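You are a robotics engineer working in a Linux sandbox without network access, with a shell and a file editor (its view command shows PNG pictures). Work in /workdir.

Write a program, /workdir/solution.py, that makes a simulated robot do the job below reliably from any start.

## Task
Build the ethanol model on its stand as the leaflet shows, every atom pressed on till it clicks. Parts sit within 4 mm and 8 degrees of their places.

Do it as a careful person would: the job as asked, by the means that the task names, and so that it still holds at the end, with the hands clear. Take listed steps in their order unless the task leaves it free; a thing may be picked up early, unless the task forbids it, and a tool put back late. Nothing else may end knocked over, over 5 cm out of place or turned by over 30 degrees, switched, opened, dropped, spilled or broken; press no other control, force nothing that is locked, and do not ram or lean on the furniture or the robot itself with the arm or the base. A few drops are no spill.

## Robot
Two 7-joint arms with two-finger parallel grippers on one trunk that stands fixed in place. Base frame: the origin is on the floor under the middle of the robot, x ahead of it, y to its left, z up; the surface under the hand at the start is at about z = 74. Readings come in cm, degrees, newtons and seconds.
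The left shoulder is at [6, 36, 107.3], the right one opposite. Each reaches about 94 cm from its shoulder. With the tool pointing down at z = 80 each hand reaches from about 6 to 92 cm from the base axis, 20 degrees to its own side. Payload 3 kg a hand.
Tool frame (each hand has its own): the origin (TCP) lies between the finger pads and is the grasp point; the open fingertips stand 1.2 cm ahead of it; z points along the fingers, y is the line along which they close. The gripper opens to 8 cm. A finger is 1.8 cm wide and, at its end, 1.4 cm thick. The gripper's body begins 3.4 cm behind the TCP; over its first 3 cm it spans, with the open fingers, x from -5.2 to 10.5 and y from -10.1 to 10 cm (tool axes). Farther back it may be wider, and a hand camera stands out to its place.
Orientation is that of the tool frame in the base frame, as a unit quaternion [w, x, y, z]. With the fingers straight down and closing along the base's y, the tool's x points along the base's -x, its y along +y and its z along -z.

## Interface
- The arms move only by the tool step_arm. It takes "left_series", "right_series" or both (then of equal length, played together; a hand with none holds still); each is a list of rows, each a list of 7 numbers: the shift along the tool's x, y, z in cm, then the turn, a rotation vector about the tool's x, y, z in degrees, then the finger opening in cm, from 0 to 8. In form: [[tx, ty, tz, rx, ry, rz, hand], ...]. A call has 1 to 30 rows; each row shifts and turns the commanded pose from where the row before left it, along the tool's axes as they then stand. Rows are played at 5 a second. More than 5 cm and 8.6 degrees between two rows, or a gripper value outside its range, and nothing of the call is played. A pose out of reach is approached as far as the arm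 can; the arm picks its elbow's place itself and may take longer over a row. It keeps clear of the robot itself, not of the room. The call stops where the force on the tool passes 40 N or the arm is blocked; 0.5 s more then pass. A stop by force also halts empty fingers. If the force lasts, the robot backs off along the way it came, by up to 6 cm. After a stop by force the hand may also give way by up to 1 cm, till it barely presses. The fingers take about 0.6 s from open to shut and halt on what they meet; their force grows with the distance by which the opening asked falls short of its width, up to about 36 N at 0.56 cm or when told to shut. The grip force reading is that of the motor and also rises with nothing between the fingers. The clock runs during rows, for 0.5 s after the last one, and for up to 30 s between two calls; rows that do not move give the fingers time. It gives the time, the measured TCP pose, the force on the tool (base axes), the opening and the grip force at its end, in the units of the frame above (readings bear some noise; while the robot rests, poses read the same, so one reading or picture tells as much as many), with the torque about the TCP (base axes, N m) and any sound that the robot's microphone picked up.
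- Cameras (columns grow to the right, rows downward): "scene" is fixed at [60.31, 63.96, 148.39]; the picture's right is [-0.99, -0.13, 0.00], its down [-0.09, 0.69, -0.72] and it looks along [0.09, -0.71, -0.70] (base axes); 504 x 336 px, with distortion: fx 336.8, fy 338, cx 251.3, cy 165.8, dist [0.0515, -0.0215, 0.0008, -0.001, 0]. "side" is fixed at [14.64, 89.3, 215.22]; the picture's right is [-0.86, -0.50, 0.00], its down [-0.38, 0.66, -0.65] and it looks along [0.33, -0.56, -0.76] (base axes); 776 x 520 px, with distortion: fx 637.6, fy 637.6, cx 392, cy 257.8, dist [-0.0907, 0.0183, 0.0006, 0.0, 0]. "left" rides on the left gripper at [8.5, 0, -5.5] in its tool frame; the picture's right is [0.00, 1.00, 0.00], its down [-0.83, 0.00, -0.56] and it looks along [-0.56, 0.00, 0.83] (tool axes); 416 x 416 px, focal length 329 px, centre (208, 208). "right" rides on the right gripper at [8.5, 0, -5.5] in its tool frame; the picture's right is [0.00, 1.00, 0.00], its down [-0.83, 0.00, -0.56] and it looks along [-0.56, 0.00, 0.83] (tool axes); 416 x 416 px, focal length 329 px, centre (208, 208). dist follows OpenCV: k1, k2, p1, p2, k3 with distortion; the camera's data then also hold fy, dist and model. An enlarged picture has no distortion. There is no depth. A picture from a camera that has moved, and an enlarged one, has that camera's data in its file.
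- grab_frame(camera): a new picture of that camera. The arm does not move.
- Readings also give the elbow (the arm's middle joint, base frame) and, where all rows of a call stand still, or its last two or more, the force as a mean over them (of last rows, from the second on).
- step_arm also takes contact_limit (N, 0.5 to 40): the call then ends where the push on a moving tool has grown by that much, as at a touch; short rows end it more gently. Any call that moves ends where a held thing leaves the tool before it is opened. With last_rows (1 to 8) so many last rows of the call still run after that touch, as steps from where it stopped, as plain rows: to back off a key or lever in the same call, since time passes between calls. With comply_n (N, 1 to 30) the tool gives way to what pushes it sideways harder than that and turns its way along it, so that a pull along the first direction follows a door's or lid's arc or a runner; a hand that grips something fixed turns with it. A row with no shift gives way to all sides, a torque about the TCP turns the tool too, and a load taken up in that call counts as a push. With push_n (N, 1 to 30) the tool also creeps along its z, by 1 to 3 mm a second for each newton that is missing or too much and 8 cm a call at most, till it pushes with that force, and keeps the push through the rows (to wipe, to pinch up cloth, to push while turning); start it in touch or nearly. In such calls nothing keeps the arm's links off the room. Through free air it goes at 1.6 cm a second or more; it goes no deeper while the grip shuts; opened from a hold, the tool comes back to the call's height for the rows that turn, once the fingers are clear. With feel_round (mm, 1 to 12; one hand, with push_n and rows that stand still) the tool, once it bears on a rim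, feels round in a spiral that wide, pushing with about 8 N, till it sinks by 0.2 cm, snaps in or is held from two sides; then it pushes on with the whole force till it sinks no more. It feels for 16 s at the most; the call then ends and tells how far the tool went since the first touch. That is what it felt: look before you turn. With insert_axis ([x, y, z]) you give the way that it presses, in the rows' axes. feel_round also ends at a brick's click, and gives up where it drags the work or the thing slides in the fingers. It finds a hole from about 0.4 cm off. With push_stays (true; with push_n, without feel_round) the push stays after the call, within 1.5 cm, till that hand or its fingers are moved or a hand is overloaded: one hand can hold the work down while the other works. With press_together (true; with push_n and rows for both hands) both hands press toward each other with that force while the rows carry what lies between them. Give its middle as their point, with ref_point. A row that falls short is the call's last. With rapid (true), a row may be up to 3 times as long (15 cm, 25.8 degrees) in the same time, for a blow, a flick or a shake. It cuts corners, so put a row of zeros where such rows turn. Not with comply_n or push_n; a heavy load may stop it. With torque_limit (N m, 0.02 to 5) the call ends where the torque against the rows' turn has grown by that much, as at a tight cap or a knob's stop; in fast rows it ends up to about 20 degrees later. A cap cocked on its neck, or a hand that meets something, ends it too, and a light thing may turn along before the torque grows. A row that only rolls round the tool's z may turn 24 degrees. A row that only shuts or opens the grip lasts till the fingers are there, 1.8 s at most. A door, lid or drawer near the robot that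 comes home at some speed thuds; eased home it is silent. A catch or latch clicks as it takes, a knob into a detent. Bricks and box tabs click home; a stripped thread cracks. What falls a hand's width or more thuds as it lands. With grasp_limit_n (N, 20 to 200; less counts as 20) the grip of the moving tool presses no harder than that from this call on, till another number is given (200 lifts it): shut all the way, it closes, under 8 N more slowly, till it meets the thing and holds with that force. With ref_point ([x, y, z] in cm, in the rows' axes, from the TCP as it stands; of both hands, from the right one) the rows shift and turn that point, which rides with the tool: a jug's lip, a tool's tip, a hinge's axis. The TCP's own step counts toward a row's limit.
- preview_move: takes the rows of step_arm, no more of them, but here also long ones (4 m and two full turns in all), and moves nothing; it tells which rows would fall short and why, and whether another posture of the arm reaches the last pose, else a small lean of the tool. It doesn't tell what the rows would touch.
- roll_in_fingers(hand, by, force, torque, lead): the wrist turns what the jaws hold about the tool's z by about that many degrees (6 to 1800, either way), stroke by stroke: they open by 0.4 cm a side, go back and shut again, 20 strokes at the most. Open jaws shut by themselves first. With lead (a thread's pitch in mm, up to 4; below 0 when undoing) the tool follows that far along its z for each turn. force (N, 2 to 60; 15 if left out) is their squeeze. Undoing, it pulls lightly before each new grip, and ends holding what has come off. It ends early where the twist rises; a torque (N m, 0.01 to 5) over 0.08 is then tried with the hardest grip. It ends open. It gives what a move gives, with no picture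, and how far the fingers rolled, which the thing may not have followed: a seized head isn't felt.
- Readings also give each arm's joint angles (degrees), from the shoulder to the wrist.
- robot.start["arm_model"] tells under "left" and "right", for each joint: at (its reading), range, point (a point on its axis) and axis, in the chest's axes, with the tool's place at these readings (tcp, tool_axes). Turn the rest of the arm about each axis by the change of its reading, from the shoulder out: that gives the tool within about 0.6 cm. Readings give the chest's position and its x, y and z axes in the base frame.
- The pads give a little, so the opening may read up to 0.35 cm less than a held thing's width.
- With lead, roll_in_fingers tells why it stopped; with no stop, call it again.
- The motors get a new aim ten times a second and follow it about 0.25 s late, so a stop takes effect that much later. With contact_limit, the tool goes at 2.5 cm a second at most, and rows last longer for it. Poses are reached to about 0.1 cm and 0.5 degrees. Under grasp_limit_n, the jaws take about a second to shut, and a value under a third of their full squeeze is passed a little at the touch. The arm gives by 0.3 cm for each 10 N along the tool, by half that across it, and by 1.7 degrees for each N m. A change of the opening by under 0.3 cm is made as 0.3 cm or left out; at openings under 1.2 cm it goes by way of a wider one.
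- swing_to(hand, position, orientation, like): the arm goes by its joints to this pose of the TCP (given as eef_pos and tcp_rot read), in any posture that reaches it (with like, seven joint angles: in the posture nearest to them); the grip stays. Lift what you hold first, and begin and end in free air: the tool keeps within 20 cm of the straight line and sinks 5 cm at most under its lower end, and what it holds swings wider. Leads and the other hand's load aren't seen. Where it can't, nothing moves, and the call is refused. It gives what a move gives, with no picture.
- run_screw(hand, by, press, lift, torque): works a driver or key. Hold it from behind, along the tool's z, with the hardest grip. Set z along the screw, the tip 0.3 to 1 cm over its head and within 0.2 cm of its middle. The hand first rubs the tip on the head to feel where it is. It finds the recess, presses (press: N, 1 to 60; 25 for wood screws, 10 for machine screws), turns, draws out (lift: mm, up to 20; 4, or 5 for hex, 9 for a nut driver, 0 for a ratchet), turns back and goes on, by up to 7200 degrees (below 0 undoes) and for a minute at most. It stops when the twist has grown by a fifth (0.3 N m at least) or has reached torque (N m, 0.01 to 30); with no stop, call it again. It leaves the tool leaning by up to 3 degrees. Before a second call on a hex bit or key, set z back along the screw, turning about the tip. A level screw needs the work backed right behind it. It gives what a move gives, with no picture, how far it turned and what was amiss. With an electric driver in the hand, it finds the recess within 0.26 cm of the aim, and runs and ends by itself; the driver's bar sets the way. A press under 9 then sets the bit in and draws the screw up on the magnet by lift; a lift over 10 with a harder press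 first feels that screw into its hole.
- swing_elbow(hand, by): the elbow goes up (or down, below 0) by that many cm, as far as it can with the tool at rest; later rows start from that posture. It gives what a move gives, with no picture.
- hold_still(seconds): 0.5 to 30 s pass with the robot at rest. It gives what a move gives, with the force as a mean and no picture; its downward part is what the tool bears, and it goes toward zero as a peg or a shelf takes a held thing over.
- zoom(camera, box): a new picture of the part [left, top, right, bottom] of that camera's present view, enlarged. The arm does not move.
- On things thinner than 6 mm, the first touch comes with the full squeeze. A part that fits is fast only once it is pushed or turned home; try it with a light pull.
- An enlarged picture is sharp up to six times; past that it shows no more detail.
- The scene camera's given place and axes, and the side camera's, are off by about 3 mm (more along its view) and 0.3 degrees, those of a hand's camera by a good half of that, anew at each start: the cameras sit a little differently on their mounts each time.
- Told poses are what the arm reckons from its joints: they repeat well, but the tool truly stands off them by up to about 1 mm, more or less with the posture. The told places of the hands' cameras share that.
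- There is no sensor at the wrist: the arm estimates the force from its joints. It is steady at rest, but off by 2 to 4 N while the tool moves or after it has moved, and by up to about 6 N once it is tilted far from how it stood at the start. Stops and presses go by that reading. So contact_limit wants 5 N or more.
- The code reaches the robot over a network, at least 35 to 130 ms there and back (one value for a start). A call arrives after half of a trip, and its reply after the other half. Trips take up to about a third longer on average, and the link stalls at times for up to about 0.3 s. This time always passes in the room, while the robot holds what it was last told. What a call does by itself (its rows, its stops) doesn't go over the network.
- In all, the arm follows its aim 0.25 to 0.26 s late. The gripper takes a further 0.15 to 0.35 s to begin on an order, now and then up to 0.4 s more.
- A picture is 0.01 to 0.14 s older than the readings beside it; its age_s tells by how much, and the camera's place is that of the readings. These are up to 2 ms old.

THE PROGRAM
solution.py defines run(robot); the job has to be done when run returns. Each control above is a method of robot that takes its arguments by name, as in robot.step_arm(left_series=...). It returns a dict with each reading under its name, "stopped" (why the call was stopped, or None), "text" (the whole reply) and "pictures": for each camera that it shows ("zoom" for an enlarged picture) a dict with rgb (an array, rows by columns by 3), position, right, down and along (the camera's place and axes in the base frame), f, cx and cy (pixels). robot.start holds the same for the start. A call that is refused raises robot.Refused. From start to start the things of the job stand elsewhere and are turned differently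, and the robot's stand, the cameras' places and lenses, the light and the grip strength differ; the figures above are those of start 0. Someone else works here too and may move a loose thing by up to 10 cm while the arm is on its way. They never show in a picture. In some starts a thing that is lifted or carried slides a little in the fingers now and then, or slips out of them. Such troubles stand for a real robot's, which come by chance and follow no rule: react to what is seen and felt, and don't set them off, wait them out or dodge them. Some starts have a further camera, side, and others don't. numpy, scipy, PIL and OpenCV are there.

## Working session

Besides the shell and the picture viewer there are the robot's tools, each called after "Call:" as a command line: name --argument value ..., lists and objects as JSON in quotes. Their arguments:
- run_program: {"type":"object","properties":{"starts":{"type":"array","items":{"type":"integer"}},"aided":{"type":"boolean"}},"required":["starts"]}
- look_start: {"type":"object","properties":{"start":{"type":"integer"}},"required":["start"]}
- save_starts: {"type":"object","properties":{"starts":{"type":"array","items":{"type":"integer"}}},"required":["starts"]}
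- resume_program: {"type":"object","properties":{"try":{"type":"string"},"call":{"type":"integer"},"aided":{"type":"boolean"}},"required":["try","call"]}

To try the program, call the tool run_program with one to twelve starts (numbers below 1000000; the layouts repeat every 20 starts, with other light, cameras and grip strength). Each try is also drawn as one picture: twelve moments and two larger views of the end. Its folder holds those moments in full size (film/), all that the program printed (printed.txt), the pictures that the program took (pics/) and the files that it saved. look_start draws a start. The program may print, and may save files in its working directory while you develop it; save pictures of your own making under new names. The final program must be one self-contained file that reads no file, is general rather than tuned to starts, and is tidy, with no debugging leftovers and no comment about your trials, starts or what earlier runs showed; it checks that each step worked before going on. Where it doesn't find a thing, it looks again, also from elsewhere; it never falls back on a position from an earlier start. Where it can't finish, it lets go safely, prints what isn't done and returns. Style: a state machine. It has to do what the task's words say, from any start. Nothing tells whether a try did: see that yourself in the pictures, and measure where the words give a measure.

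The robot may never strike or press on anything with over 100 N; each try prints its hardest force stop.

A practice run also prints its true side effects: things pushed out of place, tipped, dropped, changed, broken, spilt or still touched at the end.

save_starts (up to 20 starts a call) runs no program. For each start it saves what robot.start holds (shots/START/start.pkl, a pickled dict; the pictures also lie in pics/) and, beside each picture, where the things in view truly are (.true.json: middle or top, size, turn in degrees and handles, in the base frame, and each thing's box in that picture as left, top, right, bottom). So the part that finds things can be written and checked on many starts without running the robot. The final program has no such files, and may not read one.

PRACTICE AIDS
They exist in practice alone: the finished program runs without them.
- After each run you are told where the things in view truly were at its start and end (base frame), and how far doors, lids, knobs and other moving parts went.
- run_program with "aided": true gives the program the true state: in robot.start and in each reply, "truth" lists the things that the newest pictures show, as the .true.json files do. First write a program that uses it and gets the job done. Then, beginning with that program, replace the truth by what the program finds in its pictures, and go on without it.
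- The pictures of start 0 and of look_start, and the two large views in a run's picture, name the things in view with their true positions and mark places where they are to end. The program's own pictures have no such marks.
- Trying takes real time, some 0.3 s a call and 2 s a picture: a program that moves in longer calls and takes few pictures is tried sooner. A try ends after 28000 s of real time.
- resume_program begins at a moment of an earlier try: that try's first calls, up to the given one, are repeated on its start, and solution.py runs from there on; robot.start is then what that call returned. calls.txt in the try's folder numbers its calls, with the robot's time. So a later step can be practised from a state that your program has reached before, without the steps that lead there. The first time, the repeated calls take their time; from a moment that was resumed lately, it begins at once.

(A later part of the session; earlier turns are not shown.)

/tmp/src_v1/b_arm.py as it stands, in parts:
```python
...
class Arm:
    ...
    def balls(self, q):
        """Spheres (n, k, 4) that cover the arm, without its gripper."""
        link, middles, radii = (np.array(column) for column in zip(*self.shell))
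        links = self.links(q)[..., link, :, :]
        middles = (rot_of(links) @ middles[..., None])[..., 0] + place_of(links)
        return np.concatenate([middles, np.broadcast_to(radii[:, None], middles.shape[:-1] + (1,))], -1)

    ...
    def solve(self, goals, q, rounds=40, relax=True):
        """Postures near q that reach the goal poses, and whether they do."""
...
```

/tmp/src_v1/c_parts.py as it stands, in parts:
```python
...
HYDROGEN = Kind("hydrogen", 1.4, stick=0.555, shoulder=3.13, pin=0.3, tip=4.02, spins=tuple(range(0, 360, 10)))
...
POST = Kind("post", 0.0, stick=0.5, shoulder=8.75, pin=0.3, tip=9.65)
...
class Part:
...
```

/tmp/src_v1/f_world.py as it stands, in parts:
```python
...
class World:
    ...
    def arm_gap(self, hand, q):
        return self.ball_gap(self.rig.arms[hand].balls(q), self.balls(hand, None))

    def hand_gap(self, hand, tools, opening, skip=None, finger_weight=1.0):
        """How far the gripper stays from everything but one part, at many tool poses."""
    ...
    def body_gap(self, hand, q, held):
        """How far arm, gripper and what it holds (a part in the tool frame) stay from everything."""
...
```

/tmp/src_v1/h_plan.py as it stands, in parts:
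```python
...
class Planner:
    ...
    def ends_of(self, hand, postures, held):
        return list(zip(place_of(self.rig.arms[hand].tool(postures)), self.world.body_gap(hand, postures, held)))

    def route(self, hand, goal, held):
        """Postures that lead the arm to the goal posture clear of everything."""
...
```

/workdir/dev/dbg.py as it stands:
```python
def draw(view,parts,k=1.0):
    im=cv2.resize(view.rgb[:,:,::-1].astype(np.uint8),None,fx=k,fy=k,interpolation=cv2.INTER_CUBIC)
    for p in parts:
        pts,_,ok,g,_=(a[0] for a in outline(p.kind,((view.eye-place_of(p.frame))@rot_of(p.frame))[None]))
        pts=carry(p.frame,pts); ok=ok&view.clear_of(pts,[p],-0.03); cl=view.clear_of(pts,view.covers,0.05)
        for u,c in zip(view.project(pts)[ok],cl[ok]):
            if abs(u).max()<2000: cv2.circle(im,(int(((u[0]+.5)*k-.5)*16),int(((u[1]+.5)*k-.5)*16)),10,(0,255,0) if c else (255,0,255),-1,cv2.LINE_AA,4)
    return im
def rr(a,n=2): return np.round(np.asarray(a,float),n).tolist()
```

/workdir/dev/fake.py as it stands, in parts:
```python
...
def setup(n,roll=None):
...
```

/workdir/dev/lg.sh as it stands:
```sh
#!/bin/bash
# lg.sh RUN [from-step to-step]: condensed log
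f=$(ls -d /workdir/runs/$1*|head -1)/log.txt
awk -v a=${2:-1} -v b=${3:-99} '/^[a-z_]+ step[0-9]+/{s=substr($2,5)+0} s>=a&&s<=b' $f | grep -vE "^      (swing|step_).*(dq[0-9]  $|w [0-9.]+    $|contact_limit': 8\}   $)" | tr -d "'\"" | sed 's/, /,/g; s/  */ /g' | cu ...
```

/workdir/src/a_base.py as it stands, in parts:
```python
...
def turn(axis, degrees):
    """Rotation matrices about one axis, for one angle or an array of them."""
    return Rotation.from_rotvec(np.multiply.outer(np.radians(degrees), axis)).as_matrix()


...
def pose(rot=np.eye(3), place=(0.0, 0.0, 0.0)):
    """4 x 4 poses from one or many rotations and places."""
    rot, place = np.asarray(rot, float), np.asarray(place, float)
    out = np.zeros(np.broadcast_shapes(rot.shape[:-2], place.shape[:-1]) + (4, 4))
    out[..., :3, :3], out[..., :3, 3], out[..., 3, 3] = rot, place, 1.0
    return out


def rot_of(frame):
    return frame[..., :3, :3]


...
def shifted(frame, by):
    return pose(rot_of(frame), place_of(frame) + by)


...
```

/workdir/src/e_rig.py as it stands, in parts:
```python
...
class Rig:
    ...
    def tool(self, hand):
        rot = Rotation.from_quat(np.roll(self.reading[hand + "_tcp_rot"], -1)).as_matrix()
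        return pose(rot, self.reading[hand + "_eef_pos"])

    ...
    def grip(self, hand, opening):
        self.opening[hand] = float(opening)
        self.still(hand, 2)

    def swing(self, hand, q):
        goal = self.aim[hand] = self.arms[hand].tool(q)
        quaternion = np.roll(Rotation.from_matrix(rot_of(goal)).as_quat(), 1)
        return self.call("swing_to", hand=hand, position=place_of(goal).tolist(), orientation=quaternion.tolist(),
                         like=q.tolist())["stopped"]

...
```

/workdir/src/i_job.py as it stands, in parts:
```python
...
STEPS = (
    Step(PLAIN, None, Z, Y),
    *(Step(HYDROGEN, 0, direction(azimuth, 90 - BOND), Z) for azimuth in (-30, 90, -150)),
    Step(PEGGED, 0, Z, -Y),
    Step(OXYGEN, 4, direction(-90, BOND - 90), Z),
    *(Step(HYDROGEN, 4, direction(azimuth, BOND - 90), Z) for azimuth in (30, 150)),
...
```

```bash
cd /workdir; W=170 dev/lg.sh 013 5 6 | grep -v "atom#.*hyd"
```

```text
survey step5 t201 real284
choose step5 t207 real293
 holes#35 peg x [0.33,0.92,-0.18] z [-0.92,0.27,-0.29] doubt 12 [120,82,26]/[215,126,90]
 holes#36 peg x [0.01,-0.68,-0.73] z [-0.92,0.28,-0.28] doubt 27 [132,99,25]/[334,180,120]
 TROUBLE the pegged carbons holes cannot be looked at
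recover step5 t214 real306
survey step5 t214 real306
 atom#37 oxy [60.4,-31.7,77.0] (oxy,[60.4,-31.6,76.8],4.0,0.0) [226,122,0]/[240,126,0]
 atom#38 peg [48.9,-45.9,77.0] (peg,[49.3,-46.1,76.1],164.0,-22.0) [107,61,0]/[107,65,0]
choose step5 t221 real327
 holes#42 peg x [0.03,-0.7,-0.72] z [-0.91,0.27,-0.3] doubt 18 [117,76,32]/[214,126,90]
 holes#43 peg x [0.01,-0.69,-0.73] z [-0.92,0.28,-0.27] doubt 18 [129,101,20]/[335,180,120]
 TROUBLE the pegged carbons holes were not made out
recover step5 t231 real338
survey step5 t231 real338
 atom#44 oxy [60.4,-31.7,77.0] (oxy,[60.4,-31.7,76.8],4.0,0.0) [224,124,0]/[240,126,0]
 atom#45 peg [48.9,-45.9,77.0] (peg,[49.3,-46.2,76.1],164.0,-22.0) [107,62,0]/[107,65,0]
choose step5 t238 real359
 holes#49 peg x [0.33,0.92,-0.18] z [-0.91,0.27,-0.3] doubt 15 [114,80,34]/[215,126,90]
 holes#50 peg x [-0.0,-0.64,-0.77] z [-0.93,0.29,-0.23] doubt 21 [127,87,11]/[334,182,90]
 TROUBLE the pegged carbons holes were not made out
recover step5 t248 real369
survey step5 t248 real369
 atom#51 oxy [60.4,-31.7,77.0] (oxy,[60.4,-31.7,76.8],4.0,0.0) [224,120,0]/[240,126,0]
 atom#52 peg [48.9,-45.9,77.0] (peg,[49.4,-46.2,76.1],164.0,-21.0) [108,62,0]/[108,65,0]
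choose step5 t255 real389
 holes#56 peg x [0.03,-0.69,-0.72] z [-0.92,0.27,-0.3] doubt 18 [115,82,35]/[214,126,90]
 holes#57 peg x [0.01,-0.68,-0.74] z [-0.92,0.28,-0.27] doubt 21 [125,99,21]/[334,180,90]
 TROUBLE the pegged carbons holes cannot be looked at
recover step5 t265 real401
survey step5 t265 real401
 atom#58 oxy [60.4,-31.7,77.0] (oxy,[60.4,-31.6,76.8],4.0,0.0) [229,122,0]/[240,126,0]
 atom#59 peg [48.9,-45.9,77.0] (peg,[49.4,-46.1,76.1],164.0,-22.0) [107,60,0]/[107,65,0]
choose step5 t271 real420
 holes#63 peg x [0.03,-0.69,-0.72] z [-0.91,0.27,-0.3] doubt 24 [119,84,31]/[214,126,90]
 holes#64 peg x [0.0,-0.67,-0.75] z [-0.93,0.28,-0.25] doubt 24 [135,106,11]/[334,180,90]
 holes#65 peg x [0.05,-0.4,-0.92] z [-0.94,0.29,-0.18] doubt 51 [157,142,11]/[455,218,120]
 TROUBLE the pegged carbons holes were not made out
recover step5 t286 real436
survey step5 t286 real436
 atom#66 oxy [60.4,-31.7,77.0] (oxy,[60.4,-31.7,76.8],4.0,0.0) [223,124,0]/[240,126,0]
 atom#67 peg [48.9,-45.9,77.0] (peg,[49.4,-46.2,76.1],164.0,-23.0) [107,60,0]/[107,65,0]
choose step5 t291 real455
 holes#71 peg x [0.33,0.93,-0.18] z [-0.92,0.27,-0.29] doubt 12 [128,79,30]/[215,126,90]
 holes#72 peg x [0.02,-0.69,-0.72] z [-0.92,0.27,-0.29] doubt 18 [138,100,34]/[334,181,120]
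 TROUBLE the pegged carbons holes cannot be looked at
recover step5 t302 real464
survey step5 t302 real464
 atom#73 oxy [60.4,-31.7,77.0] (oxy,[60.3,-31.7,76.9],4.0,0.0) [226,122,0]/[240,126,0]
 atom#74 peg [48.6,-45.9,77.0] (peg,[49.3,-46.2,76.1],163.0,-13.0) [107,59,0]/[107,65,0]
choose step5 t308 real482
 holes#78 peg x [-0.03,-0.67,-0.74] z [-0.93,0.29,-0.22] doubt 18 [119,99,7]/[215,126,60]
 holes#79 peg x [0.03,-0.69,-0.72] z [-0.92,0.27,-0.3] doubt 0 [233,157,61]/[334,182,120]
 plan right 4.7 pos[-0.0,0.0,0.35] pitch40.0 slant30.0 roll-117.2 [3.0,31.0,-8.0,118.0,-15.0,65.0,-4.0]
fetch step5 t324 real505
 again#80 peg ([49.39,-46.16,75.96],d,[0.05,0.09,-0.15],turn,[0.0,0.1,0.0]) [118,55,30]/[120,63,30]
 again#81 peg ([49.4,-46.15,76.11],d,[0.01,0.01,0.15],turn,[0.6,0.4,0.6]) [183,111,60]/[233,129,60]
 again#82 peg ([49.38,-46.21,81.54],d,[0.02,-0.01,-0.11],turn,[-0.5,-0.7,-0.1]) [82,65,30]/[89,66,30]
 held pos[-0.11,0.01,0.47] pitch40.2 slant30.0 roll-116.6
bring step5 t345 real526
 again#83 peg ([53.88,-7.93,95.95],d,[-0.0,0.05,-0.04],turn,[-0.0,0.1,0.1]) [80,58,30]/[82,66,30]
 held pos[-0.07,0.05,0.46] pitch40.2 slant29.9 roll-116.6
 visit 2.4 [57.0,25.0,-15.0,105.0,-34.0,82.0,95.0]
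align step5 t350 real535
 again#84 peg ([53.93,-7.95,94.69],d,[0.02,-0.02,-0.06],turn,[0.1,-0.0,0.0]) [77,60,30]/[80,66,30]
 held pos[-0.06,0.08,0.52] pitch40.2 slant30.0 roll-116.6
 base#85 [54.05,-7.9,86.05] d [0.12,0.03,0.09] turn [-0.9,-1.1,0.0] [106,0,14]/[108,0,30]
 seat [53.76,-7.43,93.23] in [0.02,-0.02,-1.0]
press step5 t353 real542
 step_ r t357 [53.87,-7.46,93.28] F [-1.0,-1.0,6.0] w 4.14 {push_n: 8} turn[0.3,0.4,0.0] 
 step_ r t359 [53.93,-7.52,93.12] F [-0.0,-2.0,12.0] w 4.14 {push_n: 14} turn[-0.0,0.1,0.2] [heard: snap]
release step5 t359 real550
survey step6 t362 real555
choose step6 t368 real564
 holes#86 oxy x [-0.07,1.0,0.05] z [1.0,0.07,0.01] doubt 0 [219,125,60]/[240,126,60]
 plan right 11.0 pos[0.0,0.0,0.35] pitch-100.0 slant40.0 roll-5.3 [5.0,26.0,0.0,121.0,-1.0,40.0,42.0]
fetch step6 t368 real571
 again#87 oxy ([60.49,-31.68,76.99],d,[0.06,-0.01,0.23],turn,[0.6,-0.1,-1.2]) [117,60,30]/[120,62,30]
 again#88 oxy ([60.49,-31.69,76.99],d,[0.0,-0.01,0.0],turn,[0.1,0.0,-0.2]) [223,91,60]/[240,98,60]
 again#89 oxy None 
 held pos[-0.02,0.0,0.34] pitch-99.2 slant40.0 roll-6.0
bring step6 t387 real594
 visit inf [0.0,0.0,0.0,0.0,0.0,0.0,0.0]
lay_down step6 t387 real594
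 again#90 oxy ([39.78,-25.96,81.51],d,[-0.02,-0.08,-0.01],turn,[6.5,0.0,-2.7]) [89,2,30]/[90,6,30]
 held pos[0.04,0.04,0.39] pitch-90.7 slant40.5 roll-1.1
 step_ r t399 [39.79,-25.73,76.53] F [-0.0,0.0,0.0] w 3.93 {contact_limit: 5} 
 visit 8.2 [27.0,9.0,1.0,152.0,-52.0,45.0,-34.0]
survey step6 t401 real619
 atom#91 oxy [40.1,-22.9,77.0] (oxy,[40.4,-24.0,76.0],168.0,-18.0) [206,124,0]/[216,131,0]
choose step6 t406 real630
 holes#92 oxy x [-0.31,0.02,0.95] z [-0.93,0.19,-0.31] doubt 0 [208,123,60]/[216,129,60]
 plan right 1.8 pos[-0.0,-0.0,0.35] pitch40.0 slant10.0 roll8.3 [15.0,20.0,-0.0,135.0,10.0,57.0,9.0]
fetch step6 t406 real637
 again#93 oxy ([40.49,-24.01,76.03],d,[0.09,0.03,0.06],turn,[-0.1,-0.0,0.1]) [117,63,30]/[120,66,30]
 again#94 oxy ([40.48,-24.01,76.05],d,[-0.0,0.01,0.02],turn,[0.0,-0.1,0.0]) [225,127,60]/[232,132,60]
 again#95 oxy ([40.42,-24.07,81.51],d,[-0.02,0.02,-0.02],turn,[-0.4,0.5,-1.0]) [83,65,30]/[86,66,30]
 held pos[0.01,0.02,0.41] pitch40.7 slant10.5 roll7.9
bring step6 t428 real661
 again#96 oxy ([53.92,-16.8,96.25],d,[0.06,-0.03,-0.01],turn,[0.3,-0.5,-0.1]) [78,64,30]/[81,66,30]
 held pos[-0.03,0.07,0.39] pitch40.1 slant10.2 roll7.6
 visit 0.8 [16.0,5.0,-2.0,131.0,38.0,53.0,70.0]
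align step6 t431 real668
 again#97 oxy ([53.81,-15.59,95.79],d,[-0.01,0.02,0.0],turn,[-0.1,-0.0,0.1]) [78,62,30]/[81,66,30]
 held pos[-0.01,0.07,0.4] pitch40.1 slant10.3 roll7.7
 base#98 [54.06,-7.96,92.82] d [0.13,-0.17,-0.07] turn [-0.2,0.3,0.7] [104,0,26]/[120,0,30]
 seat [54.09,-14.17,95.43] in [-0.01,0.94,-0.35]
press step6 t434 real675
 step_ r t439 [54.12,-14.29,95.43] F [-1.0,-7.0,3.0] w 3.97 {push_n: 8} turn[-0.1,-0.0,-0.2] 
 step_ r t440 [54.1,-14.27,95.42] F [-3.0,-13.0,5.0] w 3.97 {push_n: 14} turn[-0.2,-0.2,-0.1] 
 step_ r t442 [54.12,-14.14,95.38] F [-3.0,-18.0,8.0] w 3.97 {push_n: 20} turn[0.1,0.0,-0.3] [heard: snap]
release step6 t442 real689
```

```bash
cd /workdir && W=170 dev/lg.sh 013 7 10 | grep -v "atom#.*hyd\|again#"
```

```text
survey step7 t446 real695
choose step7 t450 real703
 plan right 2.1 pos[0.0,0.0,0.35] pitch80.0 slant-0.0 roll-0.0 [45.0,44.0,3.0,94.0,-15.0,35.0,-130.0]
fetch step7 t450 real712
 held pos[-0.05,0.09,0.37] pitch78.4 slant-0.8 roll-4.1
bring step7 t475 real740
 held pos[-0.1,0.04,0.42] pitch78.6 slant-0.9 roll-4.3
 visit 0.7 [32.0,18.0,-0.0,113.0,-15.0,42.0,16.0]
align step7 t481 real749
 held pos[-0.11,0.04,0.43] pitch78.7 slant-0.8 roll-4.2
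 base#104 [54.06,-7.87,92.83] d [0.13,-0.08,-0.05] turn [0.7,1.0,0.4] [71,0,23]/[75,0,23]
 seat [58.09,-5.46,94.97] in [-0.81,-0.48,-0.33]
press step7 t484 real756
 step_ r t488 [58.14,-5.38,95.11] F [6.0,6.0,2.0] w 2.65 {push_n: 8} turn[0.7,-1.0,0.5] 
 step_ r t490 [58.12,-5.4,95.1] F [9.0,7.0,6.0] w 2.65 {push_n: 14} turn[0.0,-0.1,0.1] 
 step_ r t492 [58.06,-5.45,95.04] F [15.0,9.0,7.0] w 2.65 {push_n: 20} turn[0.2,-0.2,0.0] [heard: snap]
release step7 t492 real769
survey step8 t495 real774
choose step8 t500 real782
 plan right 2.5 pos[0.0,0.0,0.35] pitch80.0 slant-10.0 roll-44.6 [48.0,39.0,-5.0,103.0,-8.0,31.0,-127.0]
fetch step8 t500 real792
 held pos[0.02,0.09,0.25] pitch78.0 slant-10.8 roll-41.8
bring step8 t526 real820
 held pos[0.05,0.05,0.18] pitch78.0 slant-10.7 roll-41.6
 visit 0.9 [37.0,11.0,1.0,120.0,1.0,62.0,-105.0]
align step8 t530 real827
 held pos[0.04,0.07,0.23] pitch77.9 slant-10.8 roll-41.5
 base#110 [53.98,-7.97,92.86] d [0.05,-0.17,-0.03] turn [0.0,0.0,0.0] [64,0,0]/[64,0,0]
 seat [49.8,-5.39,94.67] in [0.82,-0.48,-0.31]
press step8 t532 real833
 step_ r t537 [49.69,-5.31,94.76] F [-7.0,3.0,4.0] w 2.65 {push_n: 8} turn[0.0,0.0,0.0] 
 step_ r t539 [49.79,-5.4,94.76] F [-14.0,3.0,7.0] w 2.65 {push_n: 14} turn[0.0,0.1,0.1] [heard: snap]
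release step8 t539 real842
survey step9 t542 real847
choose step9 t547 real856
 plan right 3.4 pos[0.0,0.0,0.35] pitch40.0 slant0.0 roll0.0 [67.0,40.0,-5.0,107.0,-91.0,37.0,-44.0]
fetch step9 t547 real867
 held pos[0.05,0.07,0.39] pitch40.1 slant-0.6 roll-0.6
bring step9 t577 real899
 TROUBLE no free way was found for the right arm
recover step9 t577 real903
lay_down step9 t577 real903
 TROUBLE no free way was found for the right arm
recover step9 t577 real907
lay_down step9 t577 real907
 TROUBLE no free way was found for the right arm
recover step9 t577 real911
lay_down step9 t577 real911
 TROUBLE no free way was found for the right arm
recover step9 t577 real916
lay_down step9 t577 real916
 held pos[0.02,0.02,0.42] pitch40.3 slant-0.4 roll-0.4
 step_ r t603 [39.76,-1.63,75.74] F [1.0,0.0,1.0] w 2.65 {contact_limit: 5} 
 visit 8.9 [56.0,25.0,-2.0,128.0,-41.0,52.0,-33.0]
survey step9 t606 real948
choose step9 t611 real961
 plan right 2.1 pos[0.0,0.0,0.35] pitch60.0 slant-0.0 roll-0.0 [48.0,20.0,0.0,136.0,-26.0,32.0,-48.0]
fetch step9 t611 real971
 held pos[0.04,0.04,0.4] pitch57.9 slant0.3 roll0.4
bring step9 t636 real996
 held pos[0.05,0.03,0.28] pitch56.1 slant0.3 roll0.5
 visit 0.7 [6.0,12.0,2.0,115.0,51.0,86.0,-132.0]
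align step9 t642 real1007
 held pos[0.04,-0.01,0.32] pitch55.5 slant0.4 roll0.6
 base#121 [54.01,-13.98,95.04] d [-0.09,-0.01,-0.03] turn [0.0,0.0,0.0] [113,0,0]/[120,0,0]
 seat [54.12,-14.09,100.34] in [0.0,-0.02,-1.0]
press step9 t645 real1015
 step_ r t649 [54.12,-14.07,100.45] F [-1.0,-1.0,6.0] w 2.65 {push_n: 8} turn[0.1,0.1,0.1] 
 step_ r t651 [54.13,-14.17,100.31] F [-2.0,-1.0,14.0] w 2.65 {push_n: 14} turn[0.1,-0.2,-0.1] [heard: snap]
release step9 t651 real1025
finish step10 t654 real1030
```

```bash
cd /workdir && cat dev/fake.py dev/sv.py; grep -n -A22 "^fetch step9 t547" runs/013_start4/log.txt | cut -c1-130 | head -18
```

```text
# offline planning test with true places; no pictures
import sys,pickle,time,glob; sys.path.insert(0,'dev')
for f in sorted(glob.glob('src/*.py'))+['dev/dbg.py']: exec(compile(open(f).read(),f,'exec'))
from sv import load
class Fake:
    class Refused(Exception): pass
    def __init__(s,n):
        s.start=pickle.load(open(f'shots/{n}/start.pkl','rb')); s.r=dict(s.start); s.swings=0
    def swing_to(s,hand,position,orientation,like):
        s.swings+=1
        s.r=dict(s.r); s.r[hand+'_eef_pos']=position; s.r[hand+'_tcp_rot']=orientation; s.r[hand+'_joint angles']=like; s.r['stopped']=None; return s.r
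    def step_arm(s,**k):
        for h in HANDS:
            if h+'_series' in k: s.r[h+'_width']=k[h+'_series'][-1][6]
        return s.r
def ov(p):
    v=View(p[0])
    for lo,hi in gripper_boxes(8)[:4]: v.blank(Box(p[1],lo-.2,hi+.2).corners())
    return v
def setup(n,roll=None):
    pics,S,truth=load(n); views=[ov(p) for p in pics[2:]]
    R=Fake(n); J=Job(R); W=J.world; J.go_to_lookout(0)
    W.stand=find_stand(views); W.leaflet=find_leaflet(views,W.stand); W.boards=find_boards(views,W.stand)
    rng=np.random.default_rng(n)
    for t in truth:
        d=direction(t['yaw']+90); c=np.array(t['centre'])
        if t['name']=='hydrogen atom': W.loose.append(Part(HYDROGEN,pose(axes_from(d,Z),c-1.3*d)))
        if t['name']=='oxygen atom': W.loose.append(Part(OXYGEN,pose(axes_from(d,np.cross(Z,d)),c-1.7*d)))
        if t['name']=='plain carbon atom': W.loose.append(Part(PLAIN,pose(axes_from(-Z,direction(t['yaw']+180)),c)))
        if t['name']=='pegged carbon atom':
            v=[k for k in find_spots(views,W.stand) if k[0] is PEGGED]; p=min((k[1] for k in v),key=lambda p:np.linalg.norm(p-c))
            p=p+(p-views[1].eye)/(views[1].eye[2]-p[2])*(77-c[2]-.5)
            d=direction(azimuth_of(c-p),t['tilt']-90)
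            W.loose.append(Part(PEGGED,pose(axes_from(d,Z)@turn(Z,rng.uniform(0,360) if roll is None else roll),c-1.85*d)))
    J.go_to_lookout(0)
    return J
def desc(h):
    p=h[:3,2]; return f'p{np.degrees(np.arctan2(p[0],p[2])):.0f}s{np.degrees(np.arcsin(p[1])):.0f}'
def play(n):
    J=setup(n); W=J.world; out=[]; t0=time.time(); J.inspect=lambda p:None
    try:
      while len(W.built)<9:
        J.choose(); h=J.hand; k=J.part.kind; c=J.visit.cost; J.rig.grip(h,opening_for(k)); J.travel(h,J.visit.posture)
        J.held=Part(k,inverse(J.visit.tool)@J.part.frame); W.loose.remove(J.part); J.rig.grip(h,2*k.radius)
        A=J.rig.arms[h]; J.rig.swing(h,A.solve(shifted(J.visit.tool,5.5*Z)[None],J.visit.posture[None],10,False)[0][0])
        J.measure_held=lambda:None
        nxt=J.bring()
        out.append(f'{k.name[:2]}:{h[0].upper()}{c:.1f}{desc(J.held.frame)}')
        if nxt==J.lay_down:
            J.visit=v=J.planner.lay(h,J.held,J.prospects); out[-1]+=f'>lay{v.cost:.1f}'
            if not np.isfinite(v.cost): raise Trouble('nolay')
            J.travel(h,v.posture); W.loose.append(Part(k,v.tool@J.held.frame))
        else: W.built.append(Part(k,J.goal()))
        J.held=None; J.rig.grip(h,opening_for(k)); T=J.visit.tool
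        J.rig.swing(h,A.solve(shifted(T,-3.8*T[:3,2])[None],J.visit.posture[None],10,False)[0][0]); J.go_to_lookout(0)
        if len(out)>16: raise Trouble('loop')
    except Trouble as e: out.append(f'TROUBLE {e}')
    print(n,' '.join(out),J.rig.robot.swings,f'{time.time()-t0:.0f}s',flush=True)
if __name__=='__main__':
    for n in map(int,sys.argv[1:]): play(n)
import pickle,glob
def load(s):
    f=glob.glob(f'/workdir/runs/0[01][90]_start{s}/survey.pkl')[0]
    return pickle.load(open(f,'rb'))
463:fetch step9 t547 real867
464-      step_ r t562 [31.69, -28.32, 121.9] F [-1.0, 0.0, 2.0] w 3.95    
465-      swing r t566 [50.9, -5.13, 105.67] F [-0.0, -0.0, 2.0] w 3.95   dq2  
466-      swing r t567 [45.61, 12.67, 90.21] F [-1.0, 0.0, 1.0] w 3.95   dq2  
467-      swing r t568 [41.52, 20.1, 80.19] F [-2.0, 3.0, 0.0] w 3.95   dq2  
468-    again#111 hyd ([46.16, 20.54, 76.39], 'd', [0.16, -0.2, -0.07], 'turn', [0.2, 0.5, -0.0]) [120, 66, 0]/[120, 66, 0]
469-      step_ r t571 [44.86, 20.37, 77.45] F [-1.0, 0.0, 2.0] w 3.95 {'contact_limit': 8}   
470-    again#112 hyd ([46.15, 20.54, 76.41], 'd', [-0.01, 0.01, 0.02], 'turn', [0.0, -0.3, -0.0]) [225, 131, 0]/[228, 134, 0]
471-      step_ r t574 [45.84, 20.49, 76.65] F [-0.0, -0.0, 1.0] w 3.95 {'contact_limit': 8}   
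472-      step_ r t575 [45.83, 20.49, 76.65] F [0.0, -0.0, 0.0] w 2.65    
473-      step_ r t577 [45.78, 20.5, 82.15] F [-0.0, 2.0, -0.0] w 2.65    
474-    again#113 hyd ([46.12, 20.48, 81.94], 'd', [0.02, -0.07, 0.03], 'turn', [0.3, -0.3, -0.0]) [75, 68, 0]/[80, 68, 0]
475-    held pos[0.05, 0.07, 0.39] pitch40.1 slant-0.6 roll-0.6
476-bring step9 t577 real899
477-  TROUBLE no free way was found for the right arm
478-recover step9 t577 real903
479-lay_down step9 t577 real903
480-  TROUBLE no free way was found for the right arm
```

```bash
cd /workdir && python3 - <<'EOF'
import cv2,numpy as np,glob
ims=[cv2.imread(glob.glob(f'runs/013_start4/f{n:03d}*.jpg')[0]) for n in (36,65,22,28,34,85,98,104,110,121,89,90)]
top=np.hstack([ims[0],ims[1][:,-416:]]); 
rows=[top,np.hstack(ims[2:6]),np.hstack(ims[6:10])]
cv2.imwrite('/tmp/m.png',np.vstack(rows))
EOF
```

```text
(no output)
```

View /tmp/m.png

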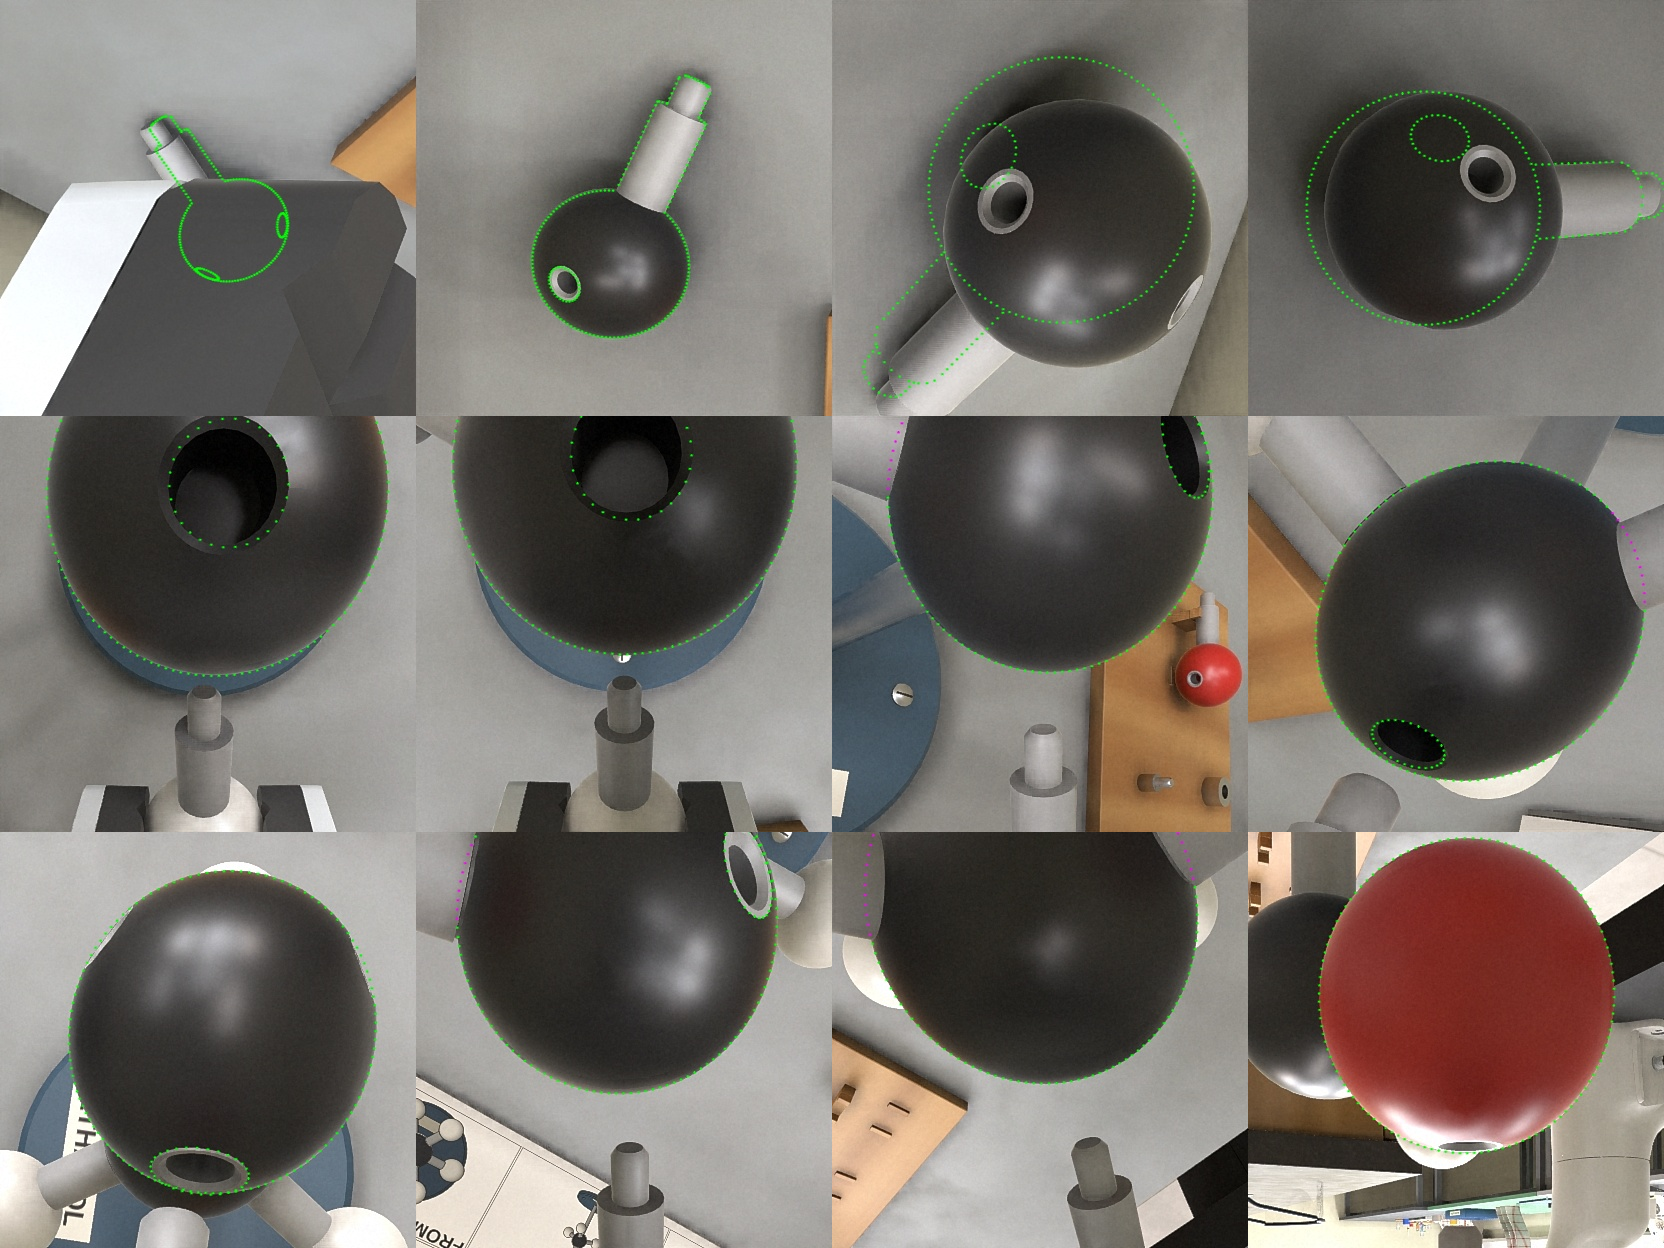

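```bash
cd /workdir && cat > /tmp/a.py <<'EOF'
import sys; sys.argv=['x']; __name__='m'
exec(open('dev/fake.py').read())
J=setup(4); W=J.world; rig=J.rig; h='right'; J.hand=h
for i,st in enumerate(STEPS[:8]):
    J.base=Part(POST,W.stand) if st.parent is None else W.built[st.parent]; W.built.append(Part(st.kind,J.goal()))
W.loose=[]
A=rig.arms[h]; q0=np.array([67.0,40.0,-5.0,107.0,-91.0,37.0,-44.0]); T=A.tool(q0); T=pose(rot_of(T),(45.78,20.5,82.15))
q=A.solve(T[None],q0[None],10,False)[0][0]; rig.swing(h,q); rig.grip(h,2.65); print(rr(q,0))
J.held=Part(HYDROGEN,pose(turn(Y,40),(0,0,.39)))
goal=np.array([6.0,12.0,2.0,115.0,51.0,86.0,-132.0])
print(J.planner.ends_of(h,np.array([q,goal]),J.held))
for dz in (0,3,6,10,15,20):
    qq=A.solve(shifted(T,dz*Z)[None],q[None],10,False)[0]; print(dz,rr(W.arm_gap(h,qq)),rr(W.hand_gap(h,A.tool(qq),2.65)),rr(W.body_gap(h,qq,J.held)))
B=A.balls(q[None])[0]; O=W.balls(h,None); D=np.linalg.norm(B[:,None,:3]-O[:,:3],axis=-1)-B[:,3:]-O[:,3]; i,j=np.unravel_index(D.argmin(),D.shape); print(i,j,rr(B[i],1),rr(O[j],1))
for k in range(4):
    t=time.time()
    try: print(len(J.planner.route(h,goal,J.held)),time.time()-t)
    except Trouble as e: print(e,time.time()-t)
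EOF
python3 /tmp/a.py
```

```text
[64.0, 41.0, -6.0, 104.0, -90.0, 35.0, -48.0]
[(array([45.78, 20.5 , 82.15]), np.float64(5.50492683101003)), (array([ 54.19451311, -13.56553266, 103.85964108]), np.float64(3.0755694749629656))]
0 [6.41] [5.64] [5.5]
3 [4.76] [8.64] [4.76]
6 [2.06] [9.94] [2.06]
10 [-1.34] [5.66] [-1.34]
15 [-4.87] [1.29] [-4.87]
20 [-7.42] [-2.2] [-7.42]
4 13 [27.3, 2.1, 116.7, 7.0] [26.3, 19.9, 131.0, 9.5]
no free way was found for the right arm 4.252451419830322
3 1.84639310836792
3 3.5250244140625
4 0.9542639255523682
```

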